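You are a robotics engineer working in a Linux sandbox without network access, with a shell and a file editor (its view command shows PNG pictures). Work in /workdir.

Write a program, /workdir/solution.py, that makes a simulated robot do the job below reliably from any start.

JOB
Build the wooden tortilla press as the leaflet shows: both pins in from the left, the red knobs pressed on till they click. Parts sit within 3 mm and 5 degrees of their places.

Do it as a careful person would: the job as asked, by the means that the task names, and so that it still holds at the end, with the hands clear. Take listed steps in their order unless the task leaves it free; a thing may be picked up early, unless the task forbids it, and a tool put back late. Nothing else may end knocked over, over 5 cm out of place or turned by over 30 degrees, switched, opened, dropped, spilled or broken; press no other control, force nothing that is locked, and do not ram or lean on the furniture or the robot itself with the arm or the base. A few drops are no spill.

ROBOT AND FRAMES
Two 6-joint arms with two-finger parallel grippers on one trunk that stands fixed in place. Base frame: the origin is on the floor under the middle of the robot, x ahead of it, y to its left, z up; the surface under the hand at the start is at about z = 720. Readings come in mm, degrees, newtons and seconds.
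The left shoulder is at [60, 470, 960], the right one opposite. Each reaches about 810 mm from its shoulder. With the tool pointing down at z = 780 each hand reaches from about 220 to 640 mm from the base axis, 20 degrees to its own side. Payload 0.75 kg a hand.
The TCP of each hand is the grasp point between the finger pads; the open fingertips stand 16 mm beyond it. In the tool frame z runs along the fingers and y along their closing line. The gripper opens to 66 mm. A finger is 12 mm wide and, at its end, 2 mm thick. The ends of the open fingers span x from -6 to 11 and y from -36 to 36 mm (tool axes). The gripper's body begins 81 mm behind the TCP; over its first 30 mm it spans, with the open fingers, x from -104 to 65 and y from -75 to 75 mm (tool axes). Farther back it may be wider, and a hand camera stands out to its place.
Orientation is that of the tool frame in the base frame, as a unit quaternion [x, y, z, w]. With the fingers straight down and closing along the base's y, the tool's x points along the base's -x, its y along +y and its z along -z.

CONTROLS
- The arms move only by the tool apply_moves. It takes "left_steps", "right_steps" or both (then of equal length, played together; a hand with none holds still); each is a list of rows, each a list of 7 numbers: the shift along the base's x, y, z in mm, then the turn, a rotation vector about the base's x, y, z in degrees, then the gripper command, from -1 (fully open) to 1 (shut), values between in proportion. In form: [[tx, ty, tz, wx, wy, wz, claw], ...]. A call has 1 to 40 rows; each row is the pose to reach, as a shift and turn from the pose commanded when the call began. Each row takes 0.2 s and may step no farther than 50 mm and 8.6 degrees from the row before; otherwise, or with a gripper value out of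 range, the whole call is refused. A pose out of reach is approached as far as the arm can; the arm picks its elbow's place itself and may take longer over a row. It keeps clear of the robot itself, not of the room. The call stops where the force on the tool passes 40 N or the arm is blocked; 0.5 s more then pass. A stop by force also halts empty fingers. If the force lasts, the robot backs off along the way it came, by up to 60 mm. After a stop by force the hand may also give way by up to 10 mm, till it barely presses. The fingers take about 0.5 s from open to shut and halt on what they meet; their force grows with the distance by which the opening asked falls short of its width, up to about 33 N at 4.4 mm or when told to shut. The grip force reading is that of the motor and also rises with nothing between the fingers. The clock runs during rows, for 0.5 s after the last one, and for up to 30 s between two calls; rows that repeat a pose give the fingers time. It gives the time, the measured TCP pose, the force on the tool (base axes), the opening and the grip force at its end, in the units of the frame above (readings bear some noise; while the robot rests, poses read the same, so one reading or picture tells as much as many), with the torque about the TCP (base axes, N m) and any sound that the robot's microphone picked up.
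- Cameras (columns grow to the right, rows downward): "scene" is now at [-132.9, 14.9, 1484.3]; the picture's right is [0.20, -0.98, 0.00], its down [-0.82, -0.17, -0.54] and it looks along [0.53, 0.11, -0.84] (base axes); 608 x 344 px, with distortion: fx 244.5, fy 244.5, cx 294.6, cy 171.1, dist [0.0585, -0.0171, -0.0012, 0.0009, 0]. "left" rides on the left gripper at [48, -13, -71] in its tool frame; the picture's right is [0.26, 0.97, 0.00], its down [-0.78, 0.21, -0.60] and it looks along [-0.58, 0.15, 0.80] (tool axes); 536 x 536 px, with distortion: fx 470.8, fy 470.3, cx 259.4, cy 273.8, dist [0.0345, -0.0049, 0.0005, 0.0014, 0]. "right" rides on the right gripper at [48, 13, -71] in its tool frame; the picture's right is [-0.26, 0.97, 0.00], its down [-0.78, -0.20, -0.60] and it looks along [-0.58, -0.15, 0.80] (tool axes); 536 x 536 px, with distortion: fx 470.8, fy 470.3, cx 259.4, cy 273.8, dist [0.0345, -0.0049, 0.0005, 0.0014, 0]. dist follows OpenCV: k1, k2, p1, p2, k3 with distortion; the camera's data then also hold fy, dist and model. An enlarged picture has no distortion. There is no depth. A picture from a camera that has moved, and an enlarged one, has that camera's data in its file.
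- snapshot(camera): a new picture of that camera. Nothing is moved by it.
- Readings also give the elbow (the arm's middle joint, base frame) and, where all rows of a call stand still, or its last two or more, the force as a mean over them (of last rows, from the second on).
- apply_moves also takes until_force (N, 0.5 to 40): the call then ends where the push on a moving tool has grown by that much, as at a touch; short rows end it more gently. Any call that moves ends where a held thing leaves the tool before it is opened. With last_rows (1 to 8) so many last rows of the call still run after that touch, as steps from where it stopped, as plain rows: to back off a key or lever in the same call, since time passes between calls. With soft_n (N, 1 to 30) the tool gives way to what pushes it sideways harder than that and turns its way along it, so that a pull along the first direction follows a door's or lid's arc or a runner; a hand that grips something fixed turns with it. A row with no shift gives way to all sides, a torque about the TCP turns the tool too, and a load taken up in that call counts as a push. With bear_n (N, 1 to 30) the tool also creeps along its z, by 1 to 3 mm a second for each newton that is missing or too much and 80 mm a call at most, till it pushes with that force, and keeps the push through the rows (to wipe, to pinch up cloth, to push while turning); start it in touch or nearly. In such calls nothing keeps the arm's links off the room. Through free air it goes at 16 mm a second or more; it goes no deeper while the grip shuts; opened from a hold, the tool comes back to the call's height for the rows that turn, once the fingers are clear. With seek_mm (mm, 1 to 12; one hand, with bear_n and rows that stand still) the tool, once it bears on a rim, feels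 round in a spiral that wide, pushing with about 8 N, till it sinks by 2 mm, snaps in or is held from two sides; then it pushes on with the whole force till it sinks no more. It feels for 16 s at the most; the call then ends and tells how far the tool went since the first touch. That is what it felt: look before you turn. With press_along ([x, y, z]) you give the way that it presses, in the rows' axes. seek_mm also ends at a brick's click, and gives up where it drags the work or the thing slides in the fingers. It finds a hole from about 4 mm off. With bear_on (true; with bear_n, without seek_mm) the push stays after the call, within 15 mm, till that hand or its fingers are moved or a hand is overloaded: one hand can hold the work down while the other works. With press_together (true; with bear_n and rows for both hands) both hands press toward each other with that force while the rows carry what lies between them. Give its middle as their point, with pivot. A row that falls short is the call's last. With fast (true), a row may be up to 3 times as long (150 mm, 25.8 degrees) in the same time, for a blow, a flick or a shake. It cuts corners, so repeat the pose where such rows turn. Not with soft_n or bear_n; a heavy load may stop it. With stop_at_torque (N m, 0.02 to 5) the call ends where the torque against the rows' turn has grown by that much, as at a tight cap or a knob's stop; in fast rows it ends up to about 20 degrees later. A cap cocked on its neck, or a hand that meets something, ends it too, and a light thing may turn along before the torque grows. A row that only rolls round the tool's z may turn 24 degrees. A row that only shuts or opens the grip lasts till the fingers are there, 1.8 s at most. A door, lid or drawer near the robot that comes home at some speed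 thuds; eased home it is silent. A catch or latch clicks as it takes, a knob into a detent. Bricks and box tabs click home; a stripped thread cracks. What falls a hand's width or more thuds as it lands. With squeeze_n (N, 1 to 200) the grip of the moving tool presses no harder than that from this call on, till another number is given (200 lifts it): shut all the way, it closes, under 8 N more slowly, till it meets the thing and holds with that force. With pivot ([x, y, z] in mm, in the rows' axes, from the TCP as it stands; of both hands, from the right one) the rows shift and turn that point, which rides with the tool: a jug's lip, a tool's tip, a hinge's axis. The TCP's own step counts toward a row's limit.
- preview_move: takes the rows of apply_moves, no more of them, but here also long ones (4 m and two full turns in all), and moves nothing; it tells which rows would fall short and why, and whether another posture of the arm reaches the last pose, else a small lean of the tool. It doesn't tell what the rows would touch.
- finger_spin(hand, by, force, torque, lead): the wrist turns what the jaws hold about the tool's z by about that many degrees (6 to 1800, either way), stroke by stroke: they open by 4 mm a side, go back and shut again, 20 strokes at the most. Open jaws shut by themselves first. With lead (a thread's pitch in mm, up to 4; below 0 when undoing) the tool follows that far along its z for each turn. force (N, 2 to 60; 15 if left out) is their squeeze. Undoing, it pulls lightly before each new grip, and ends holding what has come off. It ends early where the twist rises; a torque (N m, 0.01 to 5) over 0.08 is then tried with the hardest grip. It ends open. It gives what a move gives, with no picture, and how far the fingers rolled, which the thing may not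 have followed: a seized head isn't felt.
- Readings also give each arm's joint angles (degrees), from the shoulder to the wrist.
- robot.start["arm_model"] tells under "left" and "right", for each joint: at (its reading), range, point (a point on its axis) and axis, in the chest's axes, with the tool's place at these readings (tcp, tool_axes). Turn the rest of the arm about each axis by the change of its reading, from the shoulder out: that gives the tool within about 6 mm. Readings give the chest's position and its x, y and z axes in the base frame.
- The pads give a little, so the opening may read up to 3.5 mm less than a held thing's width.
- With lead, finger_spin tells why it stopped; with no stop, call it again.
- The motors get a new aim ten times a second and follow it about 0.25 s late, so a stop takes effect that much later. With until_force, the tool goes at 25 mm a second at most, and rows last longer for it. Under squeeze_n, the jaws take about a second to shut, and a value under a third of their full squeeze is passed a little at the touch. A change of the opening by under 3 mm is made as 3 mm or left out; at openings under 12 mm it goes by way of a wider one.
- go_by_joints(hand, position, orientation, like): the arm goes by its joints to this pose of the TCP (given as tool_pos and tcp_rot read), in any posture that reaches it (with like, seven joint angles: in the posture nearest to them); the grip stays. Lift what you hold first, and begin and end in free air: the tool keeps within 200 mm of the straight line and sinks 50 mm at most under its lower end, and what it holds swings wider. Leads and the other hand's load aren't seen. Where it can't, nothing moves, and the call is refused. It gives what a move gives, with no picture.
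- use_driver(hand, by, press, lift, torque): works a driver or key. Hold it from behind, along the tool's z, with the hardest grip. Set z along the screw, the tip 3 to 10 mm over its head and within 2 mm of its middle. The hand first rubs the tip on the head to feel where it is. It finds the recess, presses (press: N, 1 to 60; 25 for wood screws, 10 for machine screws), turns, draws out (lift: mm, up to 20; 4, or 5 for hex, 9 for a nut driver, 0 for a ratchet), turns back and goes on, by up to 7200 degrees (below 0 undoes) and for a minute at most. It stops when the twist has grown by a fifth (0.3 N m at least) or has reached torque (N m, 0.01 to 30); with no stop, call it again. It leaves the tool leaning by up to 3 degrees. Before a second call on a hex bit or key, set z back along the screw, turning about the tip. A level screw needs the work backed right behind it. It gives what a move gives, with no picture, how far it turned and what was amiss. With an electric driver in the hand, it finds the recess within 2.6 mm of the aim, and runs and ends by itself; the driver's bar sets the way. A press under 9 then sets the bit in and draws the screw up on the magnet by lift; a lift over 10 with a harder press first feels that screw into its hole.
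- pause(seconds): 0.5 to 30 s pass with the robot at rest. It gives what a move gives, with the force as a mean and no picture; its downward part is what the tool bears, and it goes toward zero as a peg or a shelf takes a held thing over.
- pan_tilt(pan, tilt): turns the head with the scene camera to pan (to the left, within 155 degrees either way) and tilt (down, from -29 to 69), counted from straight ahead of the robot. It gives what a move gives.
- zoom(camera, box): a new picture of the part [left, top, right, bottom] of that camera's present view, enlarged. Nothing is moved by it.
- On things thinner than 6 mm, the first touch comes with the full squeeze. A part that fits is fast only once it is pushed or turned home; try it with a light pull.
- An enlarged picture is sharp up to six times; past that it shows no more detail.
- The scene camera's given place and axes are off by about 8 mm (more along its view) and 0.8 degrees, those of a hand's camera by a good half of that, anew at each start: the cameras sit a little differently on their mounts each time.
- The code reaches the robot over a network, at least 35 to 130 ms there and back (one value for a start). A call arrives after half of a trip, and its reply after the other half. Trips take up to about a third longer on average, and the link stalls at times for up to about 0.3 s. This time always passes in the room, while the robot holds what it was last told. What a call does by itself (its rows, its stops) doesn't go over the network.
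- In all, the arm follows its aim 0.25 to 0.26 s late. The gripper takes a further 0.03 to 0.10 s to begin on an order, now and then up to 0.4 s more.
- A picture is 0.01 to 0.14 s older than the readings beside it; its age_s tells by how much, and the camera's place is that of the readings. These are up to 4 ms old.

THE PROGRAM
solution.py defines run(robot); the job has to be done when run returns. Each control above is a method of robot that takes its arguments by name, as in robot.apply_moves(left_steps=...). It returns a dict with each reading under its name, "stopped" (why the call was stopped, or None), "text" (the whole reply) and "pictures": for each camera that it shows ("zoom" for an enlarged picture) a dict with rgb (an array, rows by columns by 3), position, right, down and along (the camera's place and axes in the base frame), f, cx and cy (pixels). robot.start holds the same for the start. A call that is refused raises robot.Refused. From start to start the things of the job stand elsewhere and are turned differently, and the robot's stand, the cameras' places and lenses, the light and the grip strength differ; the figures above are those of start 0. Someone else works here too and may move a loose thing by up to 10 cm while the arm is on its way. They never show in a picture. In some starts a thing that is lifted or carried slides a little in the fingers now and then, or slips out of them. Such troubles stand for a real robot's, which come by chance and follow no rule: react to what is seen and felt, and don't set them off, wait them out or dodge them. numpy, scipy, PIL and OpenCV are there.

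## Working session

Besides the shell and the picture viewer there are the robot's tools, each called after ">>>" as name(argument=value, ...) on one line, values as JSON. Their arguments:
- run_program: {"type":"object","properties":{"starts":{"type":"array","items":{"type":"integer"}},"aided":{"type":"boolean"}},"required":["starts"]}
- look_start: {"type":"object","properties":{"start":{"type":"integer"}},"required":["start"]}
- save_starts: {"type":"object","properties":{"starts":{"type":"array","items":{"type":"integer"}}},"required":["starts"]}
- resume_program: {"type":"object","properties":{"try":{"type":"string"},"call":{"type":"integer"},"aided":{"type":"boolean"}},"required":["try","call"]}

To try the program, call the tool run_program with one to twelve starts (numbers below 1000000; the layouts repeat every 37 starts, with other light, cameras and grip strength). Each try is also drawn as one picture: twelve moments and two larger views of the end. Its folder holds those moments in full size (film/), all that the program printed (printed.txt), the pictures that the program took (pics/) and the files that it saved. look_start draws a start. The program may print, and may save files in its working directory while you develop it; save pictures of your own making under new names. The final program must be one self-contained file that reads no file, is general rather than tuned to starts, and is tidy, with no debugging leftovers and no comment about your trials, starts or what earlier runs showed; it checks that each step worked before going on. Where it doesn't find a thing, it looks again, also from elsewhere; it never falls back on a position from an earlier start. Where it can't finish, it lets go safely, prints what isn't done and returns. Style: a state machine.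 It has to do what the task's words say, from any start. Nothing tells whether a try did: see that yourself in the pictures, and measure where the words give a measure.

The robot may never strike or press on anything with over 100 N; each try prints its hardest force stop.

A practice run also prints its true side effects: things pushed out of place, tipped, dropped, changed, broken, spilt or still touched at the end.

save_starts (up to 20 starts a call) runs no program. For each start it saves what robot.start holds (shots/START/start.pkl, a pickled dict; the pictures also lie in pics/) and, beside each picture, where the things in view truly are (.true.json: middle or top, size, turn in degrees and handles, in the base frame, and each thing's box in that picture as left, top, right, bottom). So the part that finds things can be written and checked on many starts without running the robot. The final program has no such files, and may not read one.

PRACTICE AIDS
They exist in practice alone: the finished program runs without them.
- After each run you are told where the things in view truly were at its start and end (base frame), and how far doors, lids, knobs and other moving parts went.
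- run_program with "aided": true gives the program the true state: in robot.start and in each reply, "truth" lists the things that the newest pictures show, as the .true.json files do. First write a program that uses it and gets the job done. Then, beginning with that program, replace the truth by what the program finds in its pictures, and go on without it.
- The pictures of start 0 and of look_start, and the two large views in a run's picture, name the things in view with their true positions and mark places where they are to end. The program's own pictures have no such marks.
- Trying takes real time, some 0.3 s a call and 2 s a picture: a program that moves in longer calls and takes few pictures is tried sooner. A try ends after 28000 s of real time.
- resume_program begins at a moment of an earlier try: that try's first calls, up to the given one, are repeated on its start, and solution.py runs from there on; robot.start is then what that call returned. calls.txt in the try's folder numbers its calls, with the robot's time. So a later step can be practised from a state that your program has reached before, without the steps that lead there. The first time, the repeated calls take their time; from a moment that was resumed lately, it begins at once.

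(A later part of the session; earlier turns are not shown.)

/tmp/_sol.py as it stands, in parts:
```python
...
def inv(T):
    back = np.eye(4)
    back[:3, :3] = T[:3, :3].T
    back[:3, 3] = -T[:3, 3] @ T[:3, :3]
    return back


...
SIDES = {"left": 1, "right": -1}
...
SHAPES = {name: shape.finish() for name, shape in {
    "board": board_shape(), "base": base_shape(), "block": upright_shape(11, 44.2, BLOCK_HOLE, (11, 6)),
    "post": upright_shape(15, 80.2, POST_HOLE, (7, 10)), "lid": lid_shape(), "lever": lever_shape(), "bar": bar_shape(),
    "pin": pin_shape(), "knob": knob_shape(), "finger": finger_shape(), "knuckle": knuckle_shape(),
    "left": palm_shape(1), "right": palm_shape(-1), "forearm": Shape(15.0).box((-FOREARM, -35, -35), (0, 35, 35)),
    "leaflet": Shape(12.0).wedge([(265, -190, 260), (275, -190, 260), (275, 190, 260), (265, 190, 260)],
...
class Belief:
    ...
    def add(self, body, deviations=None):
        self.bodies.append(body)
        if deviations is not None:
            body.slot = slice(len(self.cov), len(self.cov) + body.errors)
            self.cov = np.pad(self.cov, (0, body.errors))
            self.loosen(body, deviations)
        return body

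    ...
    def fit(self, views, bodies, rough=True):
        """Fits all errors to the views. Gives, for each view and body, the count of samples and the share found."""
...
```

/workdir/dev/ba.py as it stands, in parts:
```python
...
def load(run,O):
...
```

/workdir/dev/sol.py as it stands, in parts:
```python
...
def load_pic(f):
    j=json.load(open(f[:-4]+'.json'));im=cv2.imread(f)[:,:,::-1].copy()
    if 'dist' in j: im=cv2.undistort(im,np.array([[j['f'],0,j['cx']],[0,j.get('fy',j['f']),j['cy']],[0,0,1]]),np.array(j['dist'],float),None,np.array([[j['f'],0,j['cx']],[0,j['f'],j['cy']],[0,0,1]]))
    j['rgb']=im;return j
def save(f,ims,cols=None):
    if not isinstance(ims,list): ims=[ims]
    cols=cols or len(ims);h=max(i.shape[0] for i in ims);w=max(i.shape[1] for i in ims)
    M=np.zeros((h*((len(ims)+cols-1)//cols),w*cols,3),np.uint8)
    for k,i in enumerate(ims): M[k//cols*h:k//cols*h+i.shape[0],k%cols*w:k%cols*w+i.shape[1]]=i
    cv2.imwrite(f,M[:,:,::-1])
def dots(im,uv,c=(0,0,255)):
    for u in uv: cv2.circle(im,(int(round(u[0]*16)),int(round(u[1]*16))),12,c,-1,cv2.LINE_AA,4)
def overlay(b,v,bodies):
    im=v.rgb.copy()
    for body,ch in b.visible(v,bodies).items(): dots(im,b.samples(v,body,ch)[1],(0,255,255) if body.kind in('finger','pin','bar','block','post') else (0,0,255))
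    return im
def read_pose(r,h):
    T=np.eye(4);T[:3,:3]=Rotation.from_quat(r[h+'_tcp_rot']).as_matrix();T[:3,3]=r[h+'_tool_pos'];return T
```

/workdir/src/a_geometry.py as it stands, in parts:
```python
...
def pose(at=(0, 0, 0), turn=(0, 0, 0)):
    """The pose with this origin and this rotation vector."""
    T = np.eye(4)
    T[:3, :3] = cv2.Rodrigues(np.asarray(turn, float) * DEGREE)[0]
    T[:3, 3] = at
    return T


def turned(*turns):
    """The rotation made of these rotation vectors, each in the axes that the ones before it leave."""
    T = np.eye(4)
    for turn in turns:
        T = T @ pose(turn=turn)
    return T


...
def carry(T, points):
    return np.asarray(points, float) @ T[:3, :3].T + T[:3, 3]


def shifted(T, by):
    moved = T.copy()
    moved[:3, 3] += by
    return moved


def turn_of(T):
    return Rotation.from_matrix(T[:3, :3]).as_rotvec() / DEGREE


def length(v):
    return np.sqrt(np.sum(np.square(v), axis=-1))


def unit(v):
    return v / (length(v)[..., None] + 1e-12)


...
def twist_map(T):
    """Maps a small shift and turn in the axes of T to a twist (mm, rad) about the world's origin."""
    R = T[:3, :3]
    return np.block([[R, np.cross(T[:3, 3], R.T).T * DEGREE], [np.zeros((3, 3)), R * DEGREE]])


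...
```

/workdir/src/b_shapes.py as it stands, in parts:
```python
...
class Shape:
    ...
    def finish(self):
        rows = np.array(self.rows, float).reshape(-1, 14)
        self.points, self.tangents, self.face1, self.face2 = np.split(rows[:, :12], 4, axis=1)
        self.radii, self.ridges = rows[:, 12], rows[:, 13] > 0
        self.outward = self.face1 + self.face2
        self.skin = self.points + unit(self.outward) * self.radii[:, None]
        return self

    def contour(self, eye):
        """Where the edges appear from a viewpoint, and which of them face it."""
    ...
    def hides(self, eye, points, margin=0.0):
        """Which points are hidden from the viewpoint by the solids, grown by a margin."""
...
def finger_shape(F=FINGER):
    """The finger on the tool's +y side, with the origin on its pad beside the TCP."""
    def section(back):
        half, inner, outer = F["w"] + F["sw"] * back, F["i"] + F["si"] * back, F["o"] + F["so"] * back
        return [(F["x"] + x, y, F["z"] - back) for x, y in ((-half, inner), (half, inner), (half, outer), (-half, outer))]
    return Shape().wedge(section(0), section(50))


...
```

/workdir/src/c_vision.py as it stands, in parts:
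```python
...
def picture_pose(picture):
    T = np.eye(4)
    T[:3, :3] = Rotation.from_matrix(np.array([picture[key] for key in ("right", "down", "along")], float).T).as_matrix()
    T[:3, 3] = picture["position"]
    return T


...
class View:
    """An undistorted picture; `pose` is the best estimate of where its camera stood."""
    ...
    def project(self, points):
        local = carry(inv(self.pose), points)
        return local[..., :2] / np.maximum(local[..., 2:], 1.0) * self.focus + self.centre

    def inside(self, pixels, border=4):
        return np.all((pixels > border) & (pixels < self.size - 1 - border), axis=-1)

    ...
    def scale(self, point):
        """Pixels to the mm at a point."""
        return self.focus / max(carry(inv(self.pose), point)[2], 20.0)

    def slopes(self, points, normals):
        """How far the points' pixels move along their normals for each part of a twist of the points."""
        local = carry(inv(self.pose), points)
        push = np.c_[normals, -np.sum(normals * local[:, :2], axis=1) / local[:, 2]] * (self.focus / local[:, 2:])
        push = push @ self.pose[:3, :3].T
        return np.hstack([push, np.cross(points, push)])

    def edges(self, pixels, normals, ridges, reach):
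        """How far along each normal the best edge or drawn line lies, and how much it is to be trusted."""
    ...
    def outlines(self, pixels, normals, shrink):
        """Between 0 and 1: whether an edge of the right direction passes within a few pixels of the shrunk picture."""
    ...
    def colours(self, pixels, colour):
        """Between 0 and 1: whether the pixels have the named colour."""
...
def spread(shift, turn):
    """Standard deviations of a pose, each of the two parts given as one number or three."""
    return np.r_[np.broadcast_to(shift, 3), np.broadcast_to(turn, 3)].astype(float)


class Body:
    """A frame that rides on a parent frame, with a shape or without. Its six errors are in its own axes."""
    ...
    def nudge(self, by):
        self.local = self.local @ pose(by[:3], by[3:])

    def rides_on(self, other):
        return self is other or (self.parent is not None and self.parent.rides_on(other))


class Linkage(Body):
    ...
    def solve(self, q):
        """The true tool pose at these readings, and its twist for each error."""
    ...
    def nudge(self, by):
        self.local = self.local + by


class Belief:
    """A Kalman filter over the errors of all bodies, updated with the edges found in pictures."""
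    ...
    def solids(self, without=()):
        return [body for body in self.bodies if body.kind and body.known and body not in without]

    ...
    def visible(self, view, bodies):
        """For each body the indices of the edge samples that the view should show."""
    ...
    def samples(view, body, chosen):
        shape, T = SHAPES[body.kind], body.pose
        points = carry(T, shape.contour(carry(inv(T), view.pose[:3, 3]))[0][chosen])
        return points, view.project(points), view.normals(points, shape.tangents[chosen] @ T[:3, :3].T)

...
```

View /workdir/m.png

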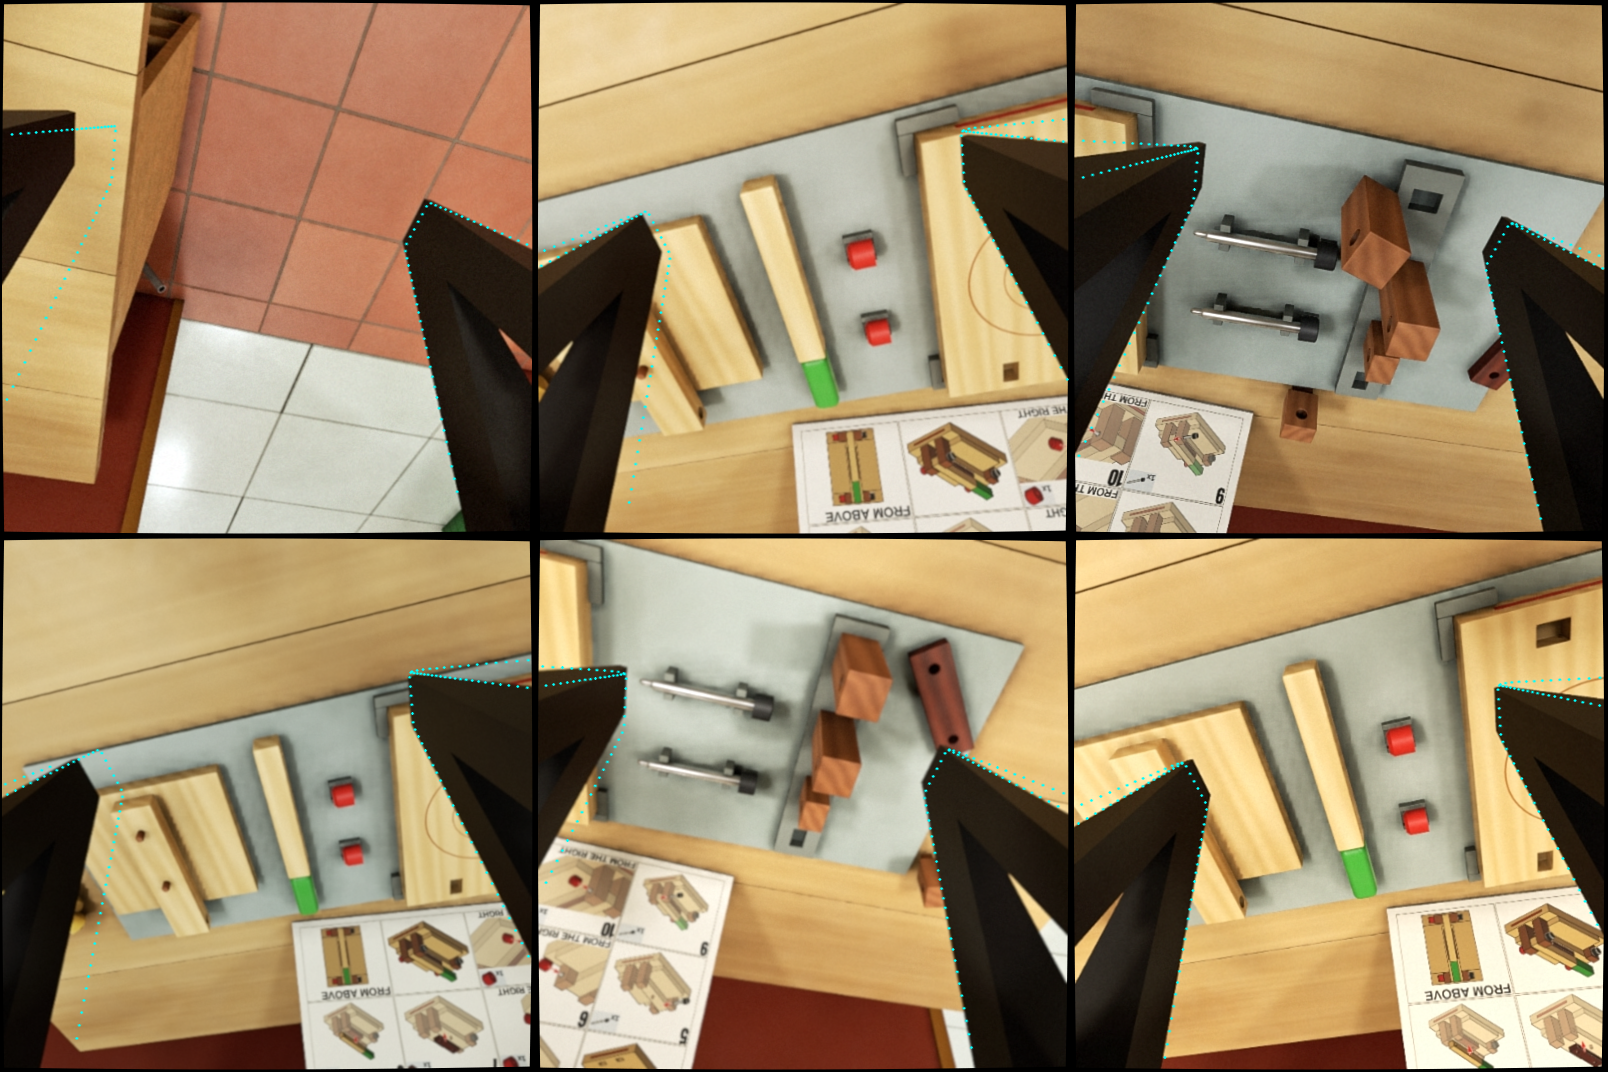

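```bash
cd /workdir/src && cat > d_search.py <<'E'

# ------------------------------------------------------------------------------------------------ searching for a thing

def grid(low, high, step):
    lines = [np.linspace(a, b, int(round((b - a) / step)) + 1) for a, b in zip(low, high)]
    return np.stack(np.meshgrid(*lines, indexing="ij"), axis=-1).reshape(-1, len(low))


PATCHES = {
    "block": {"brown": grid((-12, -7, 4), (12, 7, 40), 12)},
    "post": {"brown": grid((-12, -11, 4), (12, 11, 76), 18)},
    "bar": {"maroon": grid((-47, -11, 0), (47, 11, 0), 11)},
    "lid": {"pale": grid((-88, -76, 12), (58, 76, 12), 36)},
    "lever": {"pale": grid((-108, -6, 0), (40, 6, 0), 12), "green": grid((56, -6, 0), (108, 6, 0), 12)},
    "base": {"pale": grid((-110, -75, -4), (110, 75, -4), 40), "red": grid((-120, -52, -13.6), (-120, 52, -13.6), 13)},
    "pin": {"black": grid((-5, 3, -5), (5, 11, 5), 5)},
    "knob": {"red": grid((-5, -15, -5), (5, -4, 5), 5)},
    "finger": {"black": grid((-4, 3, -20), (4, 3, 10), 5)}}


class Search:
    """Rates guesses at a body's pose by the edges and colours in some views; what others hide counts for nothing."""

    CELL = 4

    def __init__(self, belief, views, without, coarse):
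        self.views, self.coarse = views, coarse
        self.depths = {view: self.depth_map(belief, view, without) for view in views}

    def depth_map(self, belief, view, without):
        columns, rows = (np.arange(self.CELL / 2, size + self.CELL, self.CELL) for size in view.size)
        pixels = np.stack(np.meshgrid(columns, rows), axis=-1)
        rays = unit(np.c_[(pixels.reshape(-1, 2) - view.centre) / view.focus, np.ones(len(rows) * len(columns))])
        depth = np.full(len(rays), np.inf)
        for body in belief.solids(without):
            if body.kind == "board" or not (body.parent is belief.board or body.rides_on(belief.board) or view.camera):
                continue
            camera = inv(body.pose) @ view.pose
            eye, local = camera[:3, 3], rays @ camera[:3, :3].T
            for normals, bounds, centre, size, _ in SHAPES[body.kind].solids:
                near = np.flatnonzero(length(np.cross(local, centre - eye)) < size)
                rate = local[near] @ normals.T
                cross = (bounds - normals @ eye) / np.where(np.abs(rate) < 1e-9, 1e-9, rate)
                enter, leave = np.where(rate < 0, cross, -np.inf).max(axis=1), np.where(rate >= 0, cross, np.inf).min(axis=1)
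                hit = (enter < leave) & (enter > 0)
                depth[near[hit]] = np.minimum(depth[near[hit]], enter[hit])
        return cv2.erode(depth.reshape(len(rows), len(columns)).astype(np.float32), np.ones((2, 2)))

    def shows(self, view, points):
        pixels = view.project(points)
        column, row = np.moveaxis((pixels.clip(0, view.size - 1) / self.CELL).astype(int), -1, 0)
        return pixels, view.inside(pixels) & (length(points - view.pose[:3, 3]) < self.depths[view][row, column] + 8)

    def rate(self, kind, T, shifts):
        """For the pose T moved by each shift: the evidence for it, and how many views' worth of it is in sight."""
        shape, merit, seen = SHAPES[kind], np.zeros(len(shifts)), np.zeros(len(shifts))
        cells = np.floor((shifts - shifts.min(axis=0)) / 60)
        for cell in np.unique(cells, axis=0):
            group = np.flatnonzero((cells == cell).all(axis=1))
            middle = shifts[group].mean(axis=0)
            here, aside = shifted(T, middle), (shifts[group] - middle)[:, None]
            for view in self.views:
                eye = carry(inv(here), view.pose[:3, 3])
                points, chosen = shape.contour(eye)
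                chosen = np.flatnonzero(chosen)
                chosen = chosen[::max(1, len(chosen) // 90)]
                chosen = chosen[~shape.hides(eye, points[chosen])]
                points = carry(here, points[chosen])
                normals = view.normals(points, shape.tangents[chosen] @ here[:3, :3].T)
                pixels, shown = self.shows(view, points + aside)
                outline = view.outlines(pixels, normals, 1.5 / (self.coarse * view.scale(points.mean(axis=0))))
                merit[group] += np.mean(shown * (outline - 0.25), axis=1)
                seen[group] += shown.mean(axis=1)
                for colour, patch in PATCHES[kind].items():
                    pixels, shown = self.shows(view, carry(here, patch) + aside)
                    merit[group] += np.mean(shown * (view.colours(pixels, colour) - 0.7), axis=1) / len(PATCHES[kind])
        return merit, seen

E
cd /workdir/dev; sed -i 's/            if body.kind == "board" or not (body.parent is belief.board or body.rides_on(belief.board) or view.camera):/            if body.kind == "board":/' ../src/d_search.py
cat > f1.py <<'E'
from sol import *
import sol,time
items=[]
for i in range(20):
    s=pickle.load(open('../shots/%d/start.pkl'%i,'rb'))
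    for h in SIDES: items.append((i,h,load_pic('../shots/%d/pics/000_%s.png'%(i,h)),read_pose(s,h),s[h+'_finger_gap']))
L=[json.loads(l) for l in open('../runs/008_start1/log.jsonl')];L={d['n']:d for d in L}
S=[]
for i,h,p,T,g in items:
    b=Belief();tool=b.add(Body());cam=b.add(Body(None,tool,inv(T)@picture_pose(p)),spread(3.5,.4));c0=cam.local
    F=[b.add(Body('finger',tool,turned(a*Z)@pose(g/2*Y))) for a in(0,180)]
    v=View(p,cam);v.pose=cam.pose;t=time.time()
    se=Search(b,[v],F,1.5);sh=grid((-12,)*3,(12,)*3,1.5)
    m=sum(se.rate('finger',f.pose,sh)[0] for f in F)-.002*length(sh)**2/3.5**2*4
    cam.local=shifted(cam.local,-sh[m.argmax()])
    f=b.fit([v],F,False);d=cam.local@inv(c0)
    S.append((b,cam,c0,F,v,h))
    if i<4:print(i,h,m.max(),sh[m.argmax()],cam.local[:3,3]-c0[:3,3],[round(float(x[1]),2) for x in f.values()],time.time()-t)
P=dict(sol.FINGER);keys=list(P)
for it in range(8):
    rng=(8,6,4,3,3,2,2,2)[it];n=len(keys);N=n+6*len(S);H=np.zeros((N,N));g=np.zeros(N);res=[]
    SHAPES['finger']=s0=finger_shape(P).finish();D=[]
    for k in keys: Q=dict(P);Q[k]+=1e-5;D.append((finger_shape(Q).finish().points-s0.points)*1e5)
    for j,(b,cam,c0,F,v,h) in enumerate(S):
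        v.pose=cam.pose;sl=list(range(n))+list(range(n+6*j,n+6*j+6))
        for f,ch in b.visible(v,F).items():
            X_,uv,nn=b.samples(v,f,ch);off,tr=v.edges(uv,nn,s0.ridges[ch],rng);sp=v.slopes(X_,nn)
            J=np.c_[np.array([((d[ch]@f.pose[:3,:3].T)*sp[:,:3]).sum(1) for d in D]).T,-sp@twist_map(cam.pose)]
            w=tr/(1+(off/(rng/3))**2)**2;H[np.ix_(sl,sl)]+=J.T@(J*w[:,None]);g[sl]+=J.T@(w*off);res+=list(abs(off[tr>.5]))
        e=inv(c0)@cam.local;e=np.r_[e[:3,3],turn_of(e)];pr=1/spread(2.8,.3)**2*4;a=sl[n:];H[a,a]+=pr;g[a]-=pr*e
    for k,val in(('z',16),('x',0)): a=keys.index(k);H[a,a]+=1e4;g[a]+=1e4*(val-P[k])
    x=np.linalg.solve(H+np.eye(N)*1e-3,g)
    for a,k in enumerate(keys):P[k]+=x[a]
    for j,s in enumerate(S): s[1].nudge(x[n+6*j:n+6*j+6])
    print(np.median(res),np.mean(np.array(res)<1),{k:round(float(v),3) for k,v in P.items()})
out=np.array([[*(s[1].local[:3,3]-s[2][:3,3]),*turn_of(s[1].local@inv(s[2]))] for s in S]);print(out[0::2].mean(0),out[1::2].mean(0),out.std(0),abs(out).max(0))
save('../m.png',[overlay(s[0],s[4],s[3]) for s in S[:6]],3)
E
python3 f1.py
```

```text
0 left 0.9363970117179715 [ 7.5 -3.  -1.5] [-7.63  2.91  1.94] [0.34, 0.36] 0.17588543891906738
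0 right 1.232765528975701 [3. 0. 0.] [-3.29  0.29  1.63] [0.2, 0.7] 0.16855311393737793
1 left 1.2350393478091881 [1.5 4.5 1.5] [-1.57 -4.43 -0.86] [0.72, 0.35] 0.1622321605682373
1 right 1.1089287199438835 [ 6.  -3.  -4.5] [-6.36  2.73  4.87] [0.51, 0.82] 0.15001630783081055
2 left 1.081582223502957 [ 1.5 -3.   1.5] [-1.12  3.   -2.22] [0.16, 0.36] 0.15643048286437988
2 right 1.2841991641667425 [0.  1.5 0. ] [-0.02 -2.15  0.13] [0.51, 0.68] 0.15537452697753906
3 left 1.1667939615979486 [ 1.5  0.  -3. ] [-2.77  0.28  4.39] [0.41, 0.47] 0.16690421104431152
3 right 1.295304049326449 [ 3.   0.  -1.5] [-2.9   0.22  1.71] [0.48, 0.74] 0.16972732543945312
1.3495165258646011 0.4527324527324527 {'w': 5.973, 'sw': 0.319, 'i': 0.795, 'si': 0.074, 'o': 1.055, 'so': 0.559, 'z': 16.002, 'x': -0.006}
0.8459052443504333 0.5304187516460364 {'w': 5.848, 'sw': 0.318, 'i': 0.697, 'si': 0.076, 'o': -0.149, 'so': 0.608, 'z': 16.002, 'x': -0.007}
0.5479178130626678 0.6347305389221557 {'w': 5.797, 'sw': 0.318, 'i': 0.654, 'si': 0.077, 'o': -0.373, 'so': 0.612, 'z': 16.002, 'x': -0.006}
0.40813620761036873 0.715590742996346 {'w': 5.769, 'sw': 0.318, 'i': 0.635, 'si': 0.078, 'o': -0.404, 'so': 0.612, 'z': 16.002, 'x': -0.004}
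0.38677553832530975 0.717032967032967 {'w': 5.744, 'sw': 0.318, 'i': 0.619, 'si': 0.078, 'o': -0.427, 'so': 0.613, 'z': 16.002, 'x': -0.003}
0.30394232273101807 0.8002018163471241 {'w': 5.759, 'sw': 0.319, 'i': 0.634, 'si': 0.078, 'o': -0.218, 'so': 0.607, 'z': 16.002, 'x': -0.003}
0.30971409380435944 0.7928571428571428 {'w': 5.789, 'sw': 0.319, 'i': 0.662, 'si': 0.078, 'o': -0.044, 'so': 0.606, 'z': 16.002, 'x': -0.003}
0.3131384998559952 0.7933541017653167 {'w': 5.822, 'sw': 0.319, 'i': 0.69, 'si': 0.078, 'o': 0.088, 'so': 0.606, 'z': 16.002, 'x': -0.004}
[-2.   -1.62 -1.61  0.1  -0.08 -0.04] [-2.77 -0.25 -0.01 -0.07 -0.06  0.03] [3.43 2.88 2.86 0.14 0.07 0.09] [11.21  6.77  7.08  0.26  0.2   0.23]
```

View /workdir/m.png

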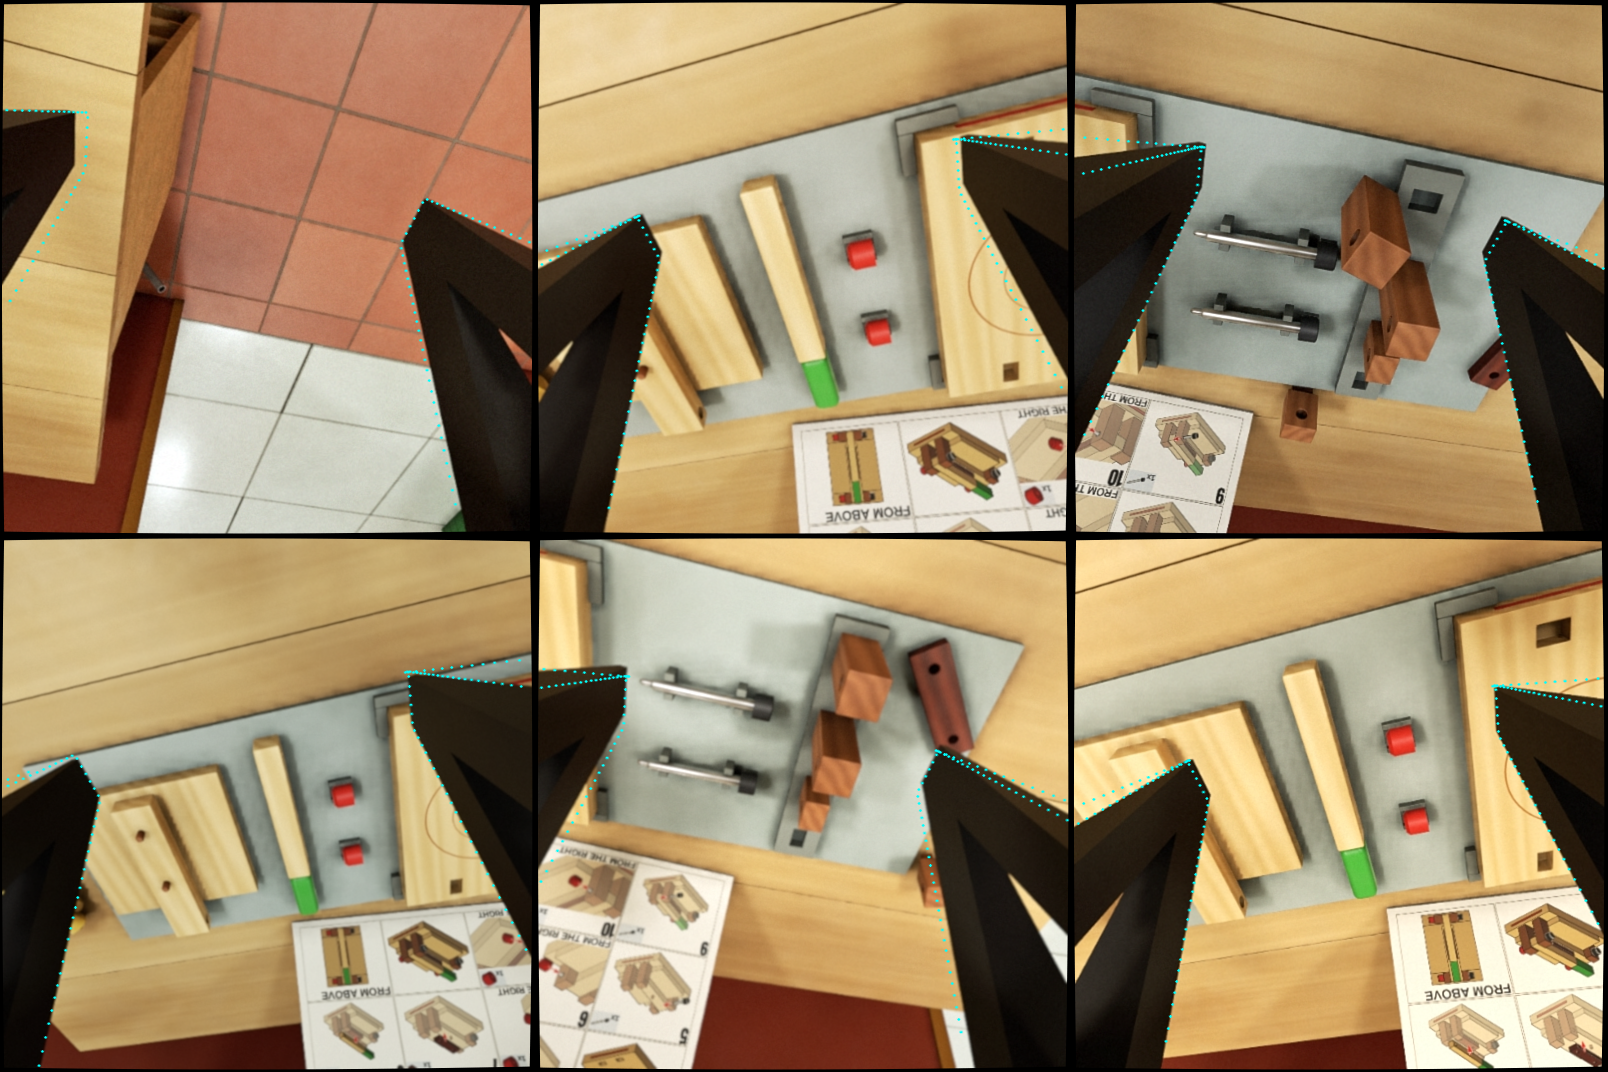

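```bash
cd /workdir/dev; cat > f2.py <<'E'
from sol import *
from scipy.optimize import least_squares
from scipy.ndimage import distance_transform_edt as edt,map_coordinates
items=[]
for i in range(20):
    s=pickle.load(open('../shots/%d/start.pkl'%i,'rb'))
    for h in SIDES: items.append((i,h,load_pic('../shots/%d/pics/000_%s.png'%(i,h)),read_pose(s,h),s[h+'_finger_gap']))
L=[json.loads(l) for l in open('../runs/008_start1/log.jsonl')]
Zs=[d for d in L if d['name']=='zoom' and d['args']['camera']=='left']
for f,d in zip(['032','034','037','039'],Zs): items.append((99,'left',load_pic('../runs/008_start1/pics/%s_zoom.png'%f),read_pose(d,'left'),d['left_finger_gap']));print(d['left_finger_gap'])
out=[];ims=[]
for i,h,p,T,g in items:
    im=cv2.GaussianBlur(p['rgb'],(0,0),.8).max(2).astype(float)
    m=(im<85).astype(np.uint8);m[:8]=0;m[-8:]=0;m[:,:8]=0;m[:,-8:]=0
    m=cv2.morphologyEx(m,cv2.MORPH_OPEN,np.ones((3,3)))
    n,l,st,_=cv2.connectedComponentsWithStats(m);ks=1+np.argsort(-st[1:,4])[:2];ks=sorted(ks,key=lambda k:st[k,0])
    row=[];vis=p['rgb'].copy()
    for k in ks:
        c=cv2.findContours((l==k).astype(np.uint8),cv2.RETR_EXTERNAL,cv2.CHAIN_APPROX_NONE)[0][0]
        a=cv2.approxPolyDP(c,2.0,True)[:,0];cv2.polylines(vis,[a],True,(0,255,255),1)
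        for u in a: cv2.circle(vis,tuple(int(x) for x in u),3,(255,0,0),-1)
    ims.append(vis)
save('../m.png',[cv2.convertScaleAbs(i,alpha=2.2) for i in ims[-4:]+ims[2:4]],3)
E
python3 f2.py
```

```text
65.8
49.7
32.8
22.7
```

View /workdir/m.png

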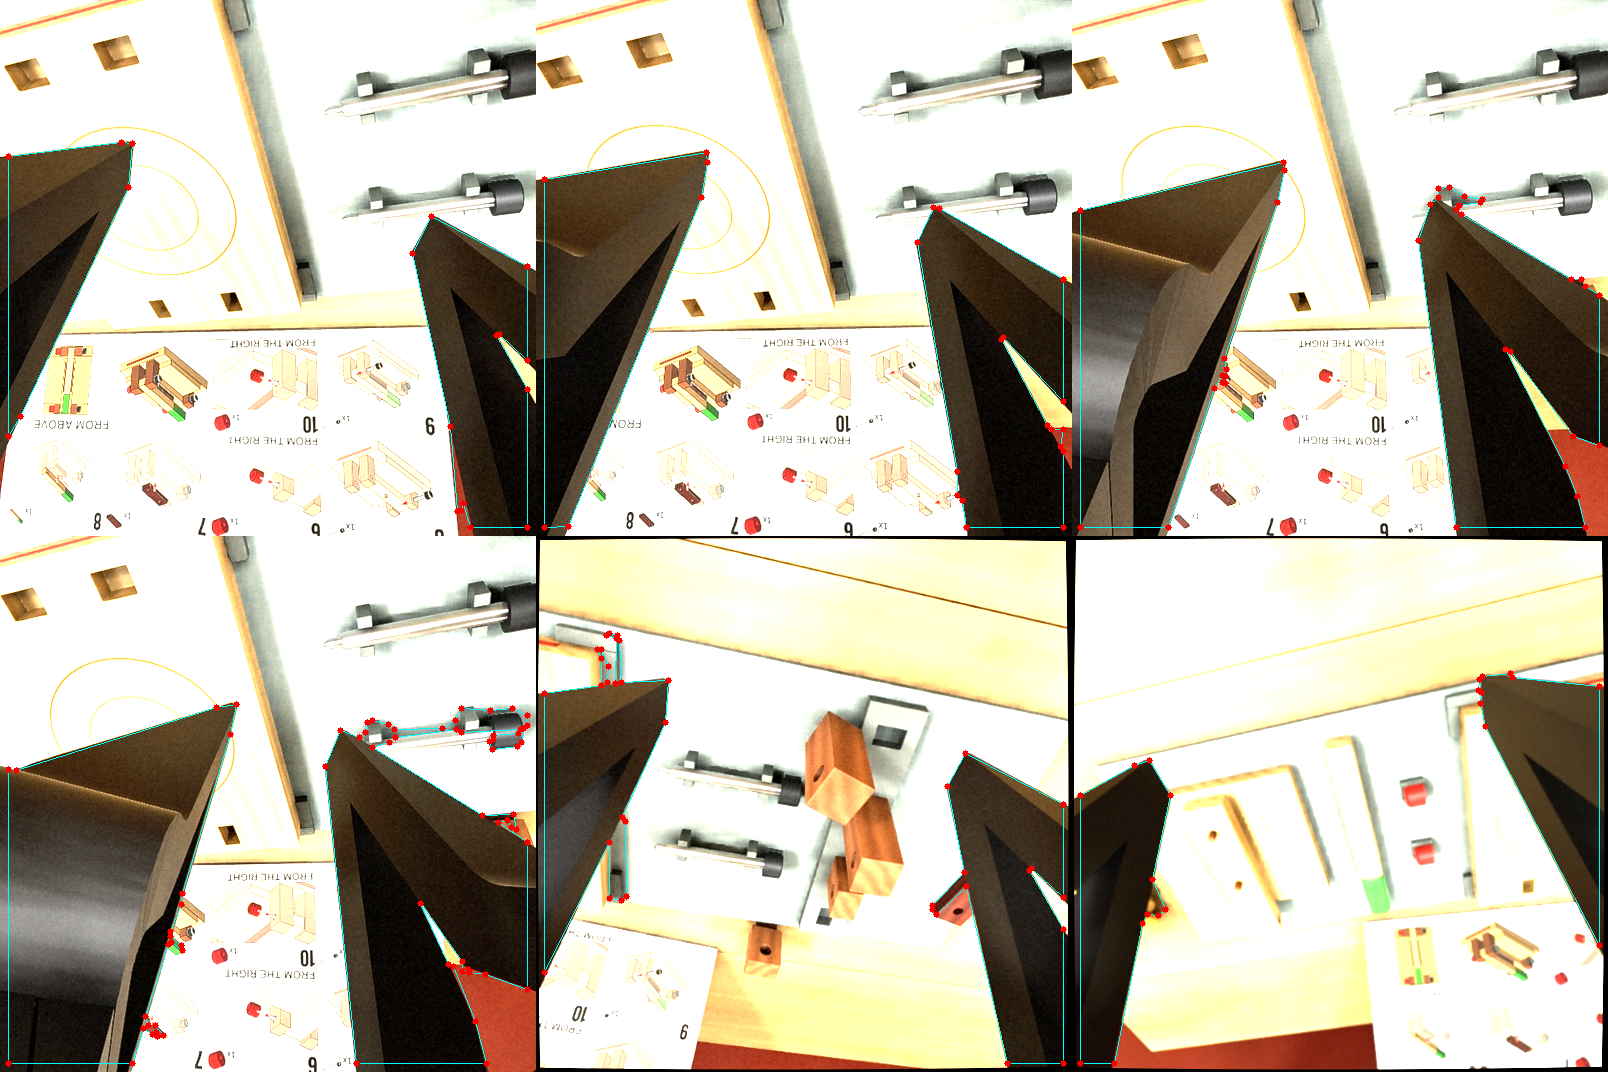

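```bash
cd /workdir/dev; cat > f2.py <<'E'
from sol import *
from scipy.optimize import least_squares
from scipy.ndimage import distance_transform_edt as edt,map_coordinates
import scipy.sparse as sp
items=[]
for i in range(20):
    s=pickle.load(open('../shots/%d/start.pkl'%i,'rb'))
    for h in SIDES: items.append((i,h,load_pic('../shots/%d/pics/000_%s.png'%(i,h)),read_pose(s,h),s[h+'_finger_gap']))
L=[json.loads(l) for l in open('../runs/008_start1/log.jsonl')]
Zs=[d for d in L if d['name']=='zoom' and d['args']['camera']=='left']
for f,d in zip(['032','034','037','039'],Zs): items.append((1,'left',load_pic('../runs/008_start1/pics/%s_zoom.png'%f),read_pose(d,'left'),d['left_finger_gap']))
MOUNT={h:np.mean([inv(T)@picture_pose(p) for i,hh,p,T,g in items[:40] if hh==h],axis=0) for h in SIDES}
V=[]
for i,h,p,T,g in items:
    v=View(p,None);im=cv2.GaussianBlur(p['rgb'],(0,0),.8).max(2).astype(np.float32)
    m=(im<np.minimum(cv2.dilate(im,np.ones((9,9)))*.62,125))|(im<50);m=cv2.morphologyEx(m.astype(np.uint8),cv2.MORPH_OPEN,np.ones((5,5)))
    n,l,st,_=cv2.connectedComponentsWithStats(m);m=np.isin(l,1+np.argsort(-st[1:,4])[:2])
    v.sd=np.where(m,.5-edt(m),edt(~m)-.5);v.j=2*i+(h=='right');v.g=g;v.c0=inv(T)@picture_pose(p);V.append(v)
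keys=dict(w=6,sw=.32,i=0,si=.07,o=2,so=.4,wo=6,swo=.32,z=16,x=0)
def pts(P,g):
    w,sw,i,si,o,so,wo,swo,z,x=P;b=np.arange(1,40,2.);t=np.linspace(-.8,.8,6)
    A=np.vstack([np.c_[x+wo+swo*b,o+so*b,z-b],np.c_[x-w-sw*b,i+si*b,z-b],np.c_[x+t*w,i+0*t,z+0*t]])+[0,g/2,0]
    return np.vstack([A,A*[1,-1,1]])
def cam(v,e): return shifted(v.c0@pose(turn=e[3:]),e[:3])
def res1(v,P,e):
    v.pose=cam(v,e);uv=v.project(pts(P,v.g));r=map_coordinates(v.sd,uv[:,::-1].T,order=1,mode='nearest')
    return r*(v.ok if hasattr(v,'ok') else 1)
P0=np.array(list(keys.values()),float);n=len(P0);E=np.zeros((40,6));P=P0.copy()
for it,fs in enumerate((10,4,2,1,.7)):
    for v in V: v.pose=cam(v,E[v.j]);v.ok=v.inside(v.project(pts(P,v.g)),14)
    def f(x):
        P=x[:n];E=x[n:].reshape(-1,6)
        return np.concatenate([res1(v,P,E[v.j]) for v in V]+[(E/spread(3,.35)).ravel()*1.5,(P-P0)/[.5,.05,3,.05,2,.2,1,.1,.02,.02]])
    m=len(pts(P,0));Sp=sp.lil_matrix((m*len(V)+240+n,n+240))
    for k,v in enumerate(V): Sp[k*m:(k+1)*m,:n]=1;Sp[k*m:(k+1)*m,n+6*v.j:n+6*v.j+6]=1
    for k in range(240):Sp[m*len(V)+k,n+k]=1
    for k in range(n):Sp[m*len(V)+240+k,k]=1
    def loss(z):
        s=np.full(len(z),fs**2*1.);s[m*len(V):]=1e6;t=1+z/s;return np.array([s*np.log(t),1/t,-1/t**2/s])
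    r=least_squares(f,np.r_[P,E.ravel()],jac_sparsity=Sp,loss=loss,max_nfev=25,diff_step=None,x_scale='jac');P=r.x[:n];E=r.x[n:].reshape(-1,6)
    rr=r.fun[:m*len(V)];print(np.median(abs(rr[rr!=0])),np.mean(abs(rr[rr!=0])<1),dict(zip(keys,P.round(3).tolist())))
print(E[0::2].mean(0),E[1::2].mean(0),E.std(0),abs(E).max(0))
ims=[]
for v in V[:2]+V[3:5]+V[-4::3]:
    v.pose=cam(v,E[v.j]);im=v.rgb.copy();dots(im,v.project(pts(P,v.g)),(0,255,255));ims.append(im)
save('../m.png',ims,3)
E
time python3 f2.py
```

```text
0.8150906154890938 0.5780254777070064 {'w': 3.244, 'sw': 0.295, 'i': -0.056, 'si': 0.071, 'o': 2.777, 'so': 0.331, 'wo': 5.843, 'swo': 0.254, 'z': 16.038, 'x': 0.18}
0.6064874664651305 0.7005124919923126 {'w': 3.196, 'sw': 0.298, 'i': -0.048, 'si': 0.07, 'o': 2.776, 'so': 0.326, 'wo': 5.968, 'swo': 0.25, 'z': 16.027, 'x': 0.079}
0.521379896911025 0.7640664961636828 {'w': 3.23, 'sw': 0.301, 'i': -0.024, 'si': 0.071, 'o': 2.74, 'so': 0.324, 'wo': 6.042, 'swo': 0.25, 'z': 16.022, 'x': 0.05}
0.415077518230713 0.7922782386726228 {'w': 3.336, 'sw': 0.302, 'i': 0.03, 'si': 0.072, 'o': 2.714, 'so': 0.322, 'wo': 6.12, 'swo': 0.249, 'z': 16.005, 'x': 0.028}
0.3785068688961115 0.8018506700701978 {'w': 3.37, 'sw': 0.304, 'i': 0.048, 'si': 0.073, 'o': 2.72, 'so': 0.322, 'wo': 6.178, 'swo': 0.247, 'z': 16.001, 'x': 0.03}
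[-1.11 -1.21 -1.01 -0.1  -0.46 -0.1 ] [-1.82  2.27  1.93 -0.22  0.17  0.07] [3.18 9.1  3.9  0.51 0.71 0.23] [11.   54.83 10.94  1.25  1.89  0.59]
real	0m11.067s
user	0m10.948s
sys	0m0.436s
```

View /workdir/m.png

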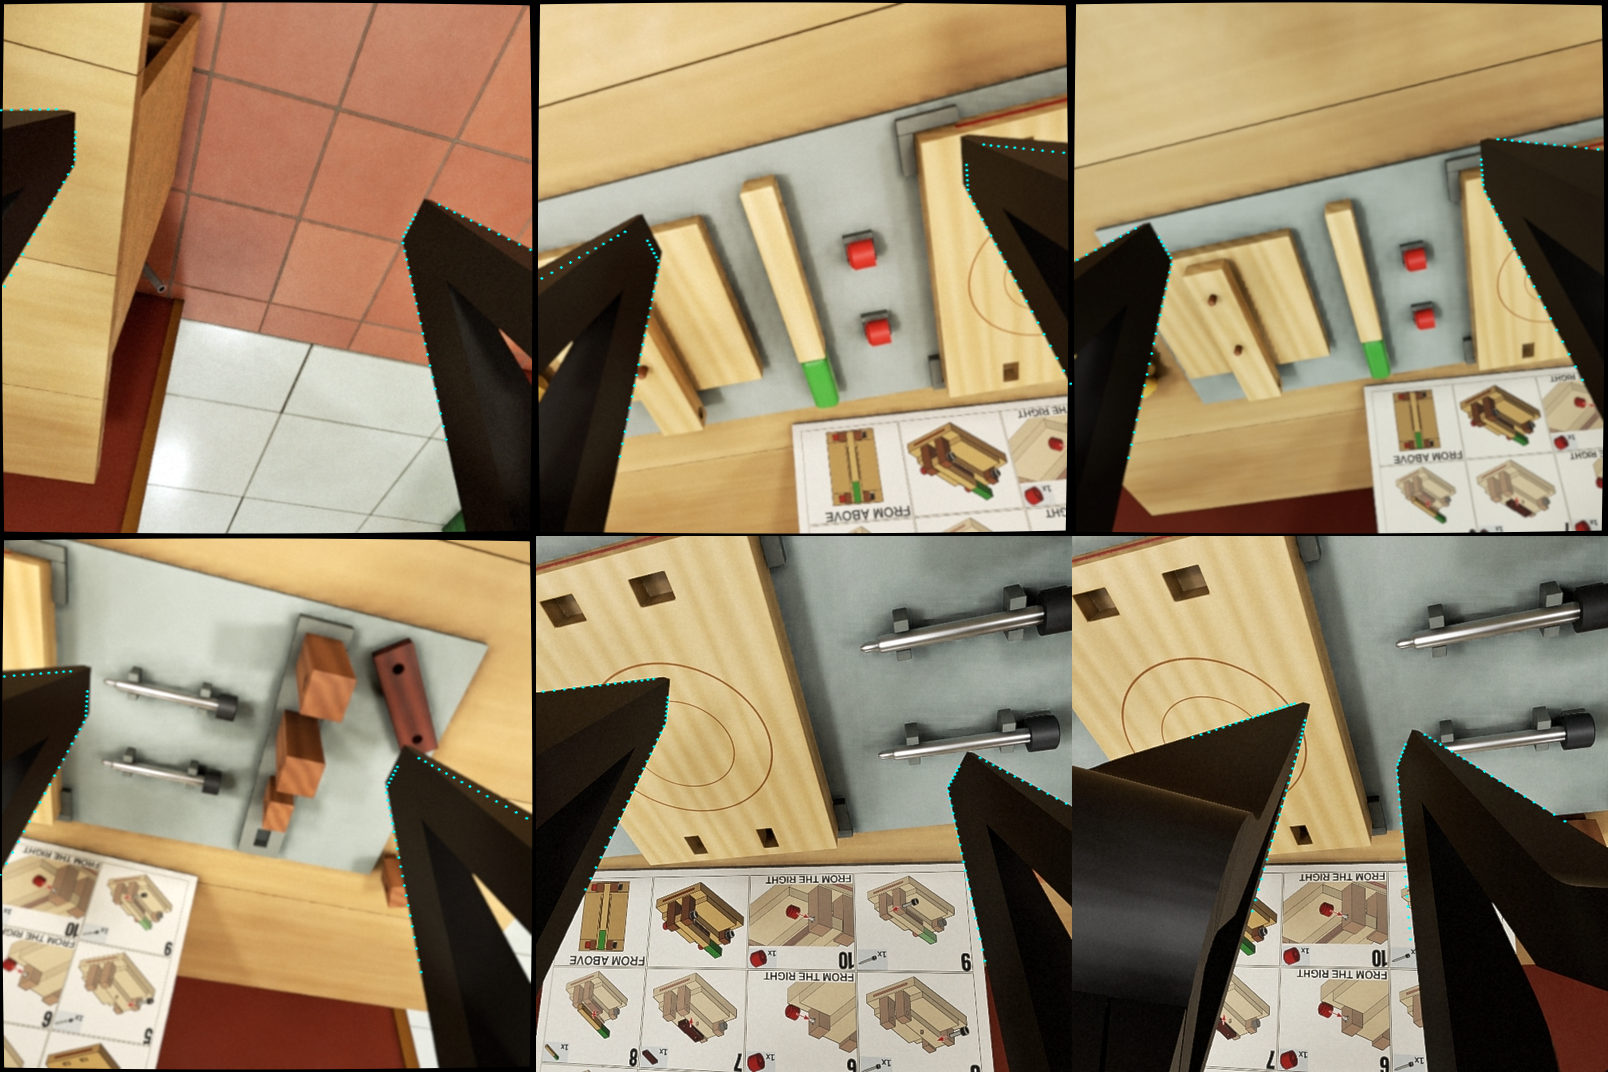

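```bash
cd /workdir/dev; python3 - <<'E'
s=open('f2.py').read()
a=s.index("keys=dict(");b=s.index("def cam(")
s=s[:a]+'''k1=dict(xl=-4,sw=.31,i=0,si=.07,o=2,so=.33,xu=7,swo=.25,z=16,ti=0,tz=0)
keys={**k1,**{k+'2':v for k,v in k1.items()}}
def half(P,g):
    xl,sw,i,si,o,so,xu,swo,z,ti,tz=P;b=np.arange(1,40,2.);t=np.linspace(.1,.9,8)
    return np.vstack([np.c_[xu+swo*b,o+so*b,z-b],np.c_[xl-sw*b,i+si*b,z-b],np.c_[xl+t*(xu-xl),i+ti*t,z+tz*t]])+[0,g/2,0]
def pts(P,g): return np.vstack([half(P[:11],g),half(P[11:],g)*[1,-1,1]])
'''+s[b:]
s=s.replace("[.5,.05,3,.05,2,.2,1,.1,.02,.02]","np.tile([3,.05,1,.05,1,.2,3,.1,.5,.3,.3],2)").replace("enumerate((10,4,2,1,.7))","enumerate((20,10,4,2,1,.7,.7))").replace("max_nfev=25","max_nfev=60")
s=s.replace("for it,fs in","""G=grid((-10,)*3,(10,)*3,2)
for v in V[:40]:
    v.pose=cam(v,np.zeros(6));uv=v.project(pts(P,v.g)[None]-G[:,None]);r=map_coordinates(v.sd,[uv[...,1],uv[...,0]],order=1,mode='nearest');ok=v.inside(uv,10)
    E[v.j,:3]=G[((np.minimum(abs(r),15)*ok).sum(1)/ok.sum(1)).argmin()]
for it,fs in""")
s+="""
print(np.array([np.median(abs((x:=res1(v,P,E[v.j]))[x!=0])) for v in V]))
pickle.dump((P,E),open('f2.pkl','wb'))
"""
open('f2.py','w').write(s)
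E
time python3 f2.py | tail -5
```

```text
0.2675088122005703 0.8914542728635683 {'xl': -3.094, 'sw': 0.336, 'i': 0.042, 'si': 0.087, 'o': 3.668, 'so': 0.306, 'xu': 6.31, 'swo': 0.241, 'z': 15.974, 'ti': -0.182, 'tz': -0.351, 'xl2': -3.547, 'sw2': 0.338, 'i2': 0.222, 'si2': 0.089, 'o2': 1.065, 'so2': 0.39, 'xu2': 6.604, 'swo2': 0.22, 'z2': 17.62, 'ti2': 0.224, 'tz2': 0.276}
0.26847637389960316 0.8920215956808638 {'xl': -3.079, 'sw': 0.337, 'i': 0.044, 'si': 0.088, 'o': 3.671, 'so': 0.307, 'xu': 6.321, 'swo': 0.24, 'z': 15.974, 'ti': -0.145, 'tz': -0.27, 'xl2': -3.554, 'sw2': 0.337, 'i2': 0.229, 'si2': 0.089, 'o2': 1.028, 'so2': 0.391, 'xu2': 6.629, 'swo2': 0.219, 'z2': 17.6, 'ti2': 0.218, 'tz2': 0.283}
[-0.98 -1.32 -1.32 -0.03 -0.11  0.02] [-1.81 -0.6   1.91 -0.02  0.1   0.02] [3.63 3.07 3.55 0.14 0.2  0.25] [12.    8.25  7.9   0.31  0.69  0.57]
[0.18 0.63 0.51 0.24 0.3  0.21 0.18 0.34 0.15 0.2  0.19 0.24 0.23 0.36 0.19 0.27 0.27 0.17 0.36 0.21 0.2  0.23 0.29 0.24 0.24 0.56 0.19 0.44 0.22 0.2  0.19 0.32 0.25
 0.24 0.24 0.23 0.64 0.59 0.27 0.27 0.35 0.24 0.7  0.48]
real	1m23.209s
user	1m22.983s
sys	0m0.440s
```

```bash
cd /workdir/dev; python3 - <<'E'
s=open('f2.py').read()
s=s.replace("k1=dict(xl=-4,sw=.31,i=0,si=.07,o=2,so=.33,xu=7,swo=.25,z=16,ti=0,tz=0)","k1=dict(xl=-2.2,sw=.337,i=0,si=.085,o=2.3,so=.35,xu=7.8,swo=.23,z=16,ti=0,tz=0)")
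s=s.replace("keys={**k1,**{k+'2':v for k,v in k1.items()}}","keys=k1").replace("half(P[11:],g)","half(P,g)").replace("np.tile([3,.05,1,.05,1,.2,3,.1,.5,.3,.3],2)","[3,.05,1,.05,1,.2,3,.1,.02,.02,.02]")
s=s.replace("(E/spread(3,.35)).ravel()*1.5","(E/spread(3.5,.35)).ravel()*2").replace("enumerate((20,10,4,2,1,.7,.7))","enumerate((8,3,1.5,.8))").replace("'f2.pkl'","'f3.pkl'")
open('f3.py','w').write(s)
E
time python3 f3.py | tail -5
```

```text
0.29215501212934214 0.896206373292868 {'xl': -2.067, 'sw': 0.348, 'i': 0.045, 'si': 0.094, 'o': 2.193, 'so': 0.4, 'xu': 7.701, 'swo': 0.215, 'z': 16.005, 'ti': 0.009, 'tz': -0.004}
0.27480643553124245 0.8990574642748556 {'xl': -2.067, 'sw': 0.348, 'i': 0.05, 'si': 0.093, 'o': 2.197, 'so': 0.4, 'xu': 7.72, 'swo': 0.214, 'z': 16.003, 'ti': 0.008, 'tz': -0.003}
[-0.03 -1.49 -1.37 -0.01 -0.03 -0.01] [-0.6  -0.51  0.8  -0.05  0.03 -0.05] [3.67 3.09 3.3  0.1  0.13 0.22] [11.01  8.33  7.11  0.23  0.43  0.5 ]
[0.22 0.35 0.58 0.26 0.57 0.17 0.19 0.33 0.18 0.21 0.24 0.29 0.26 0.29 0.21 0.24 0.25 0.29 0.36 0.26 0.19 0.22 0.29 0.32 0.32 0.39 0.17 0.24 0.31 0.23 0.24 0.23 0.28
 0.23 0.28 0.21 0.21 0.56 0.25 0.21 0.62 0.27 0.92 0.45]
real	0m33.601s
user	0m33.424s
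sys	0m0.463s
```

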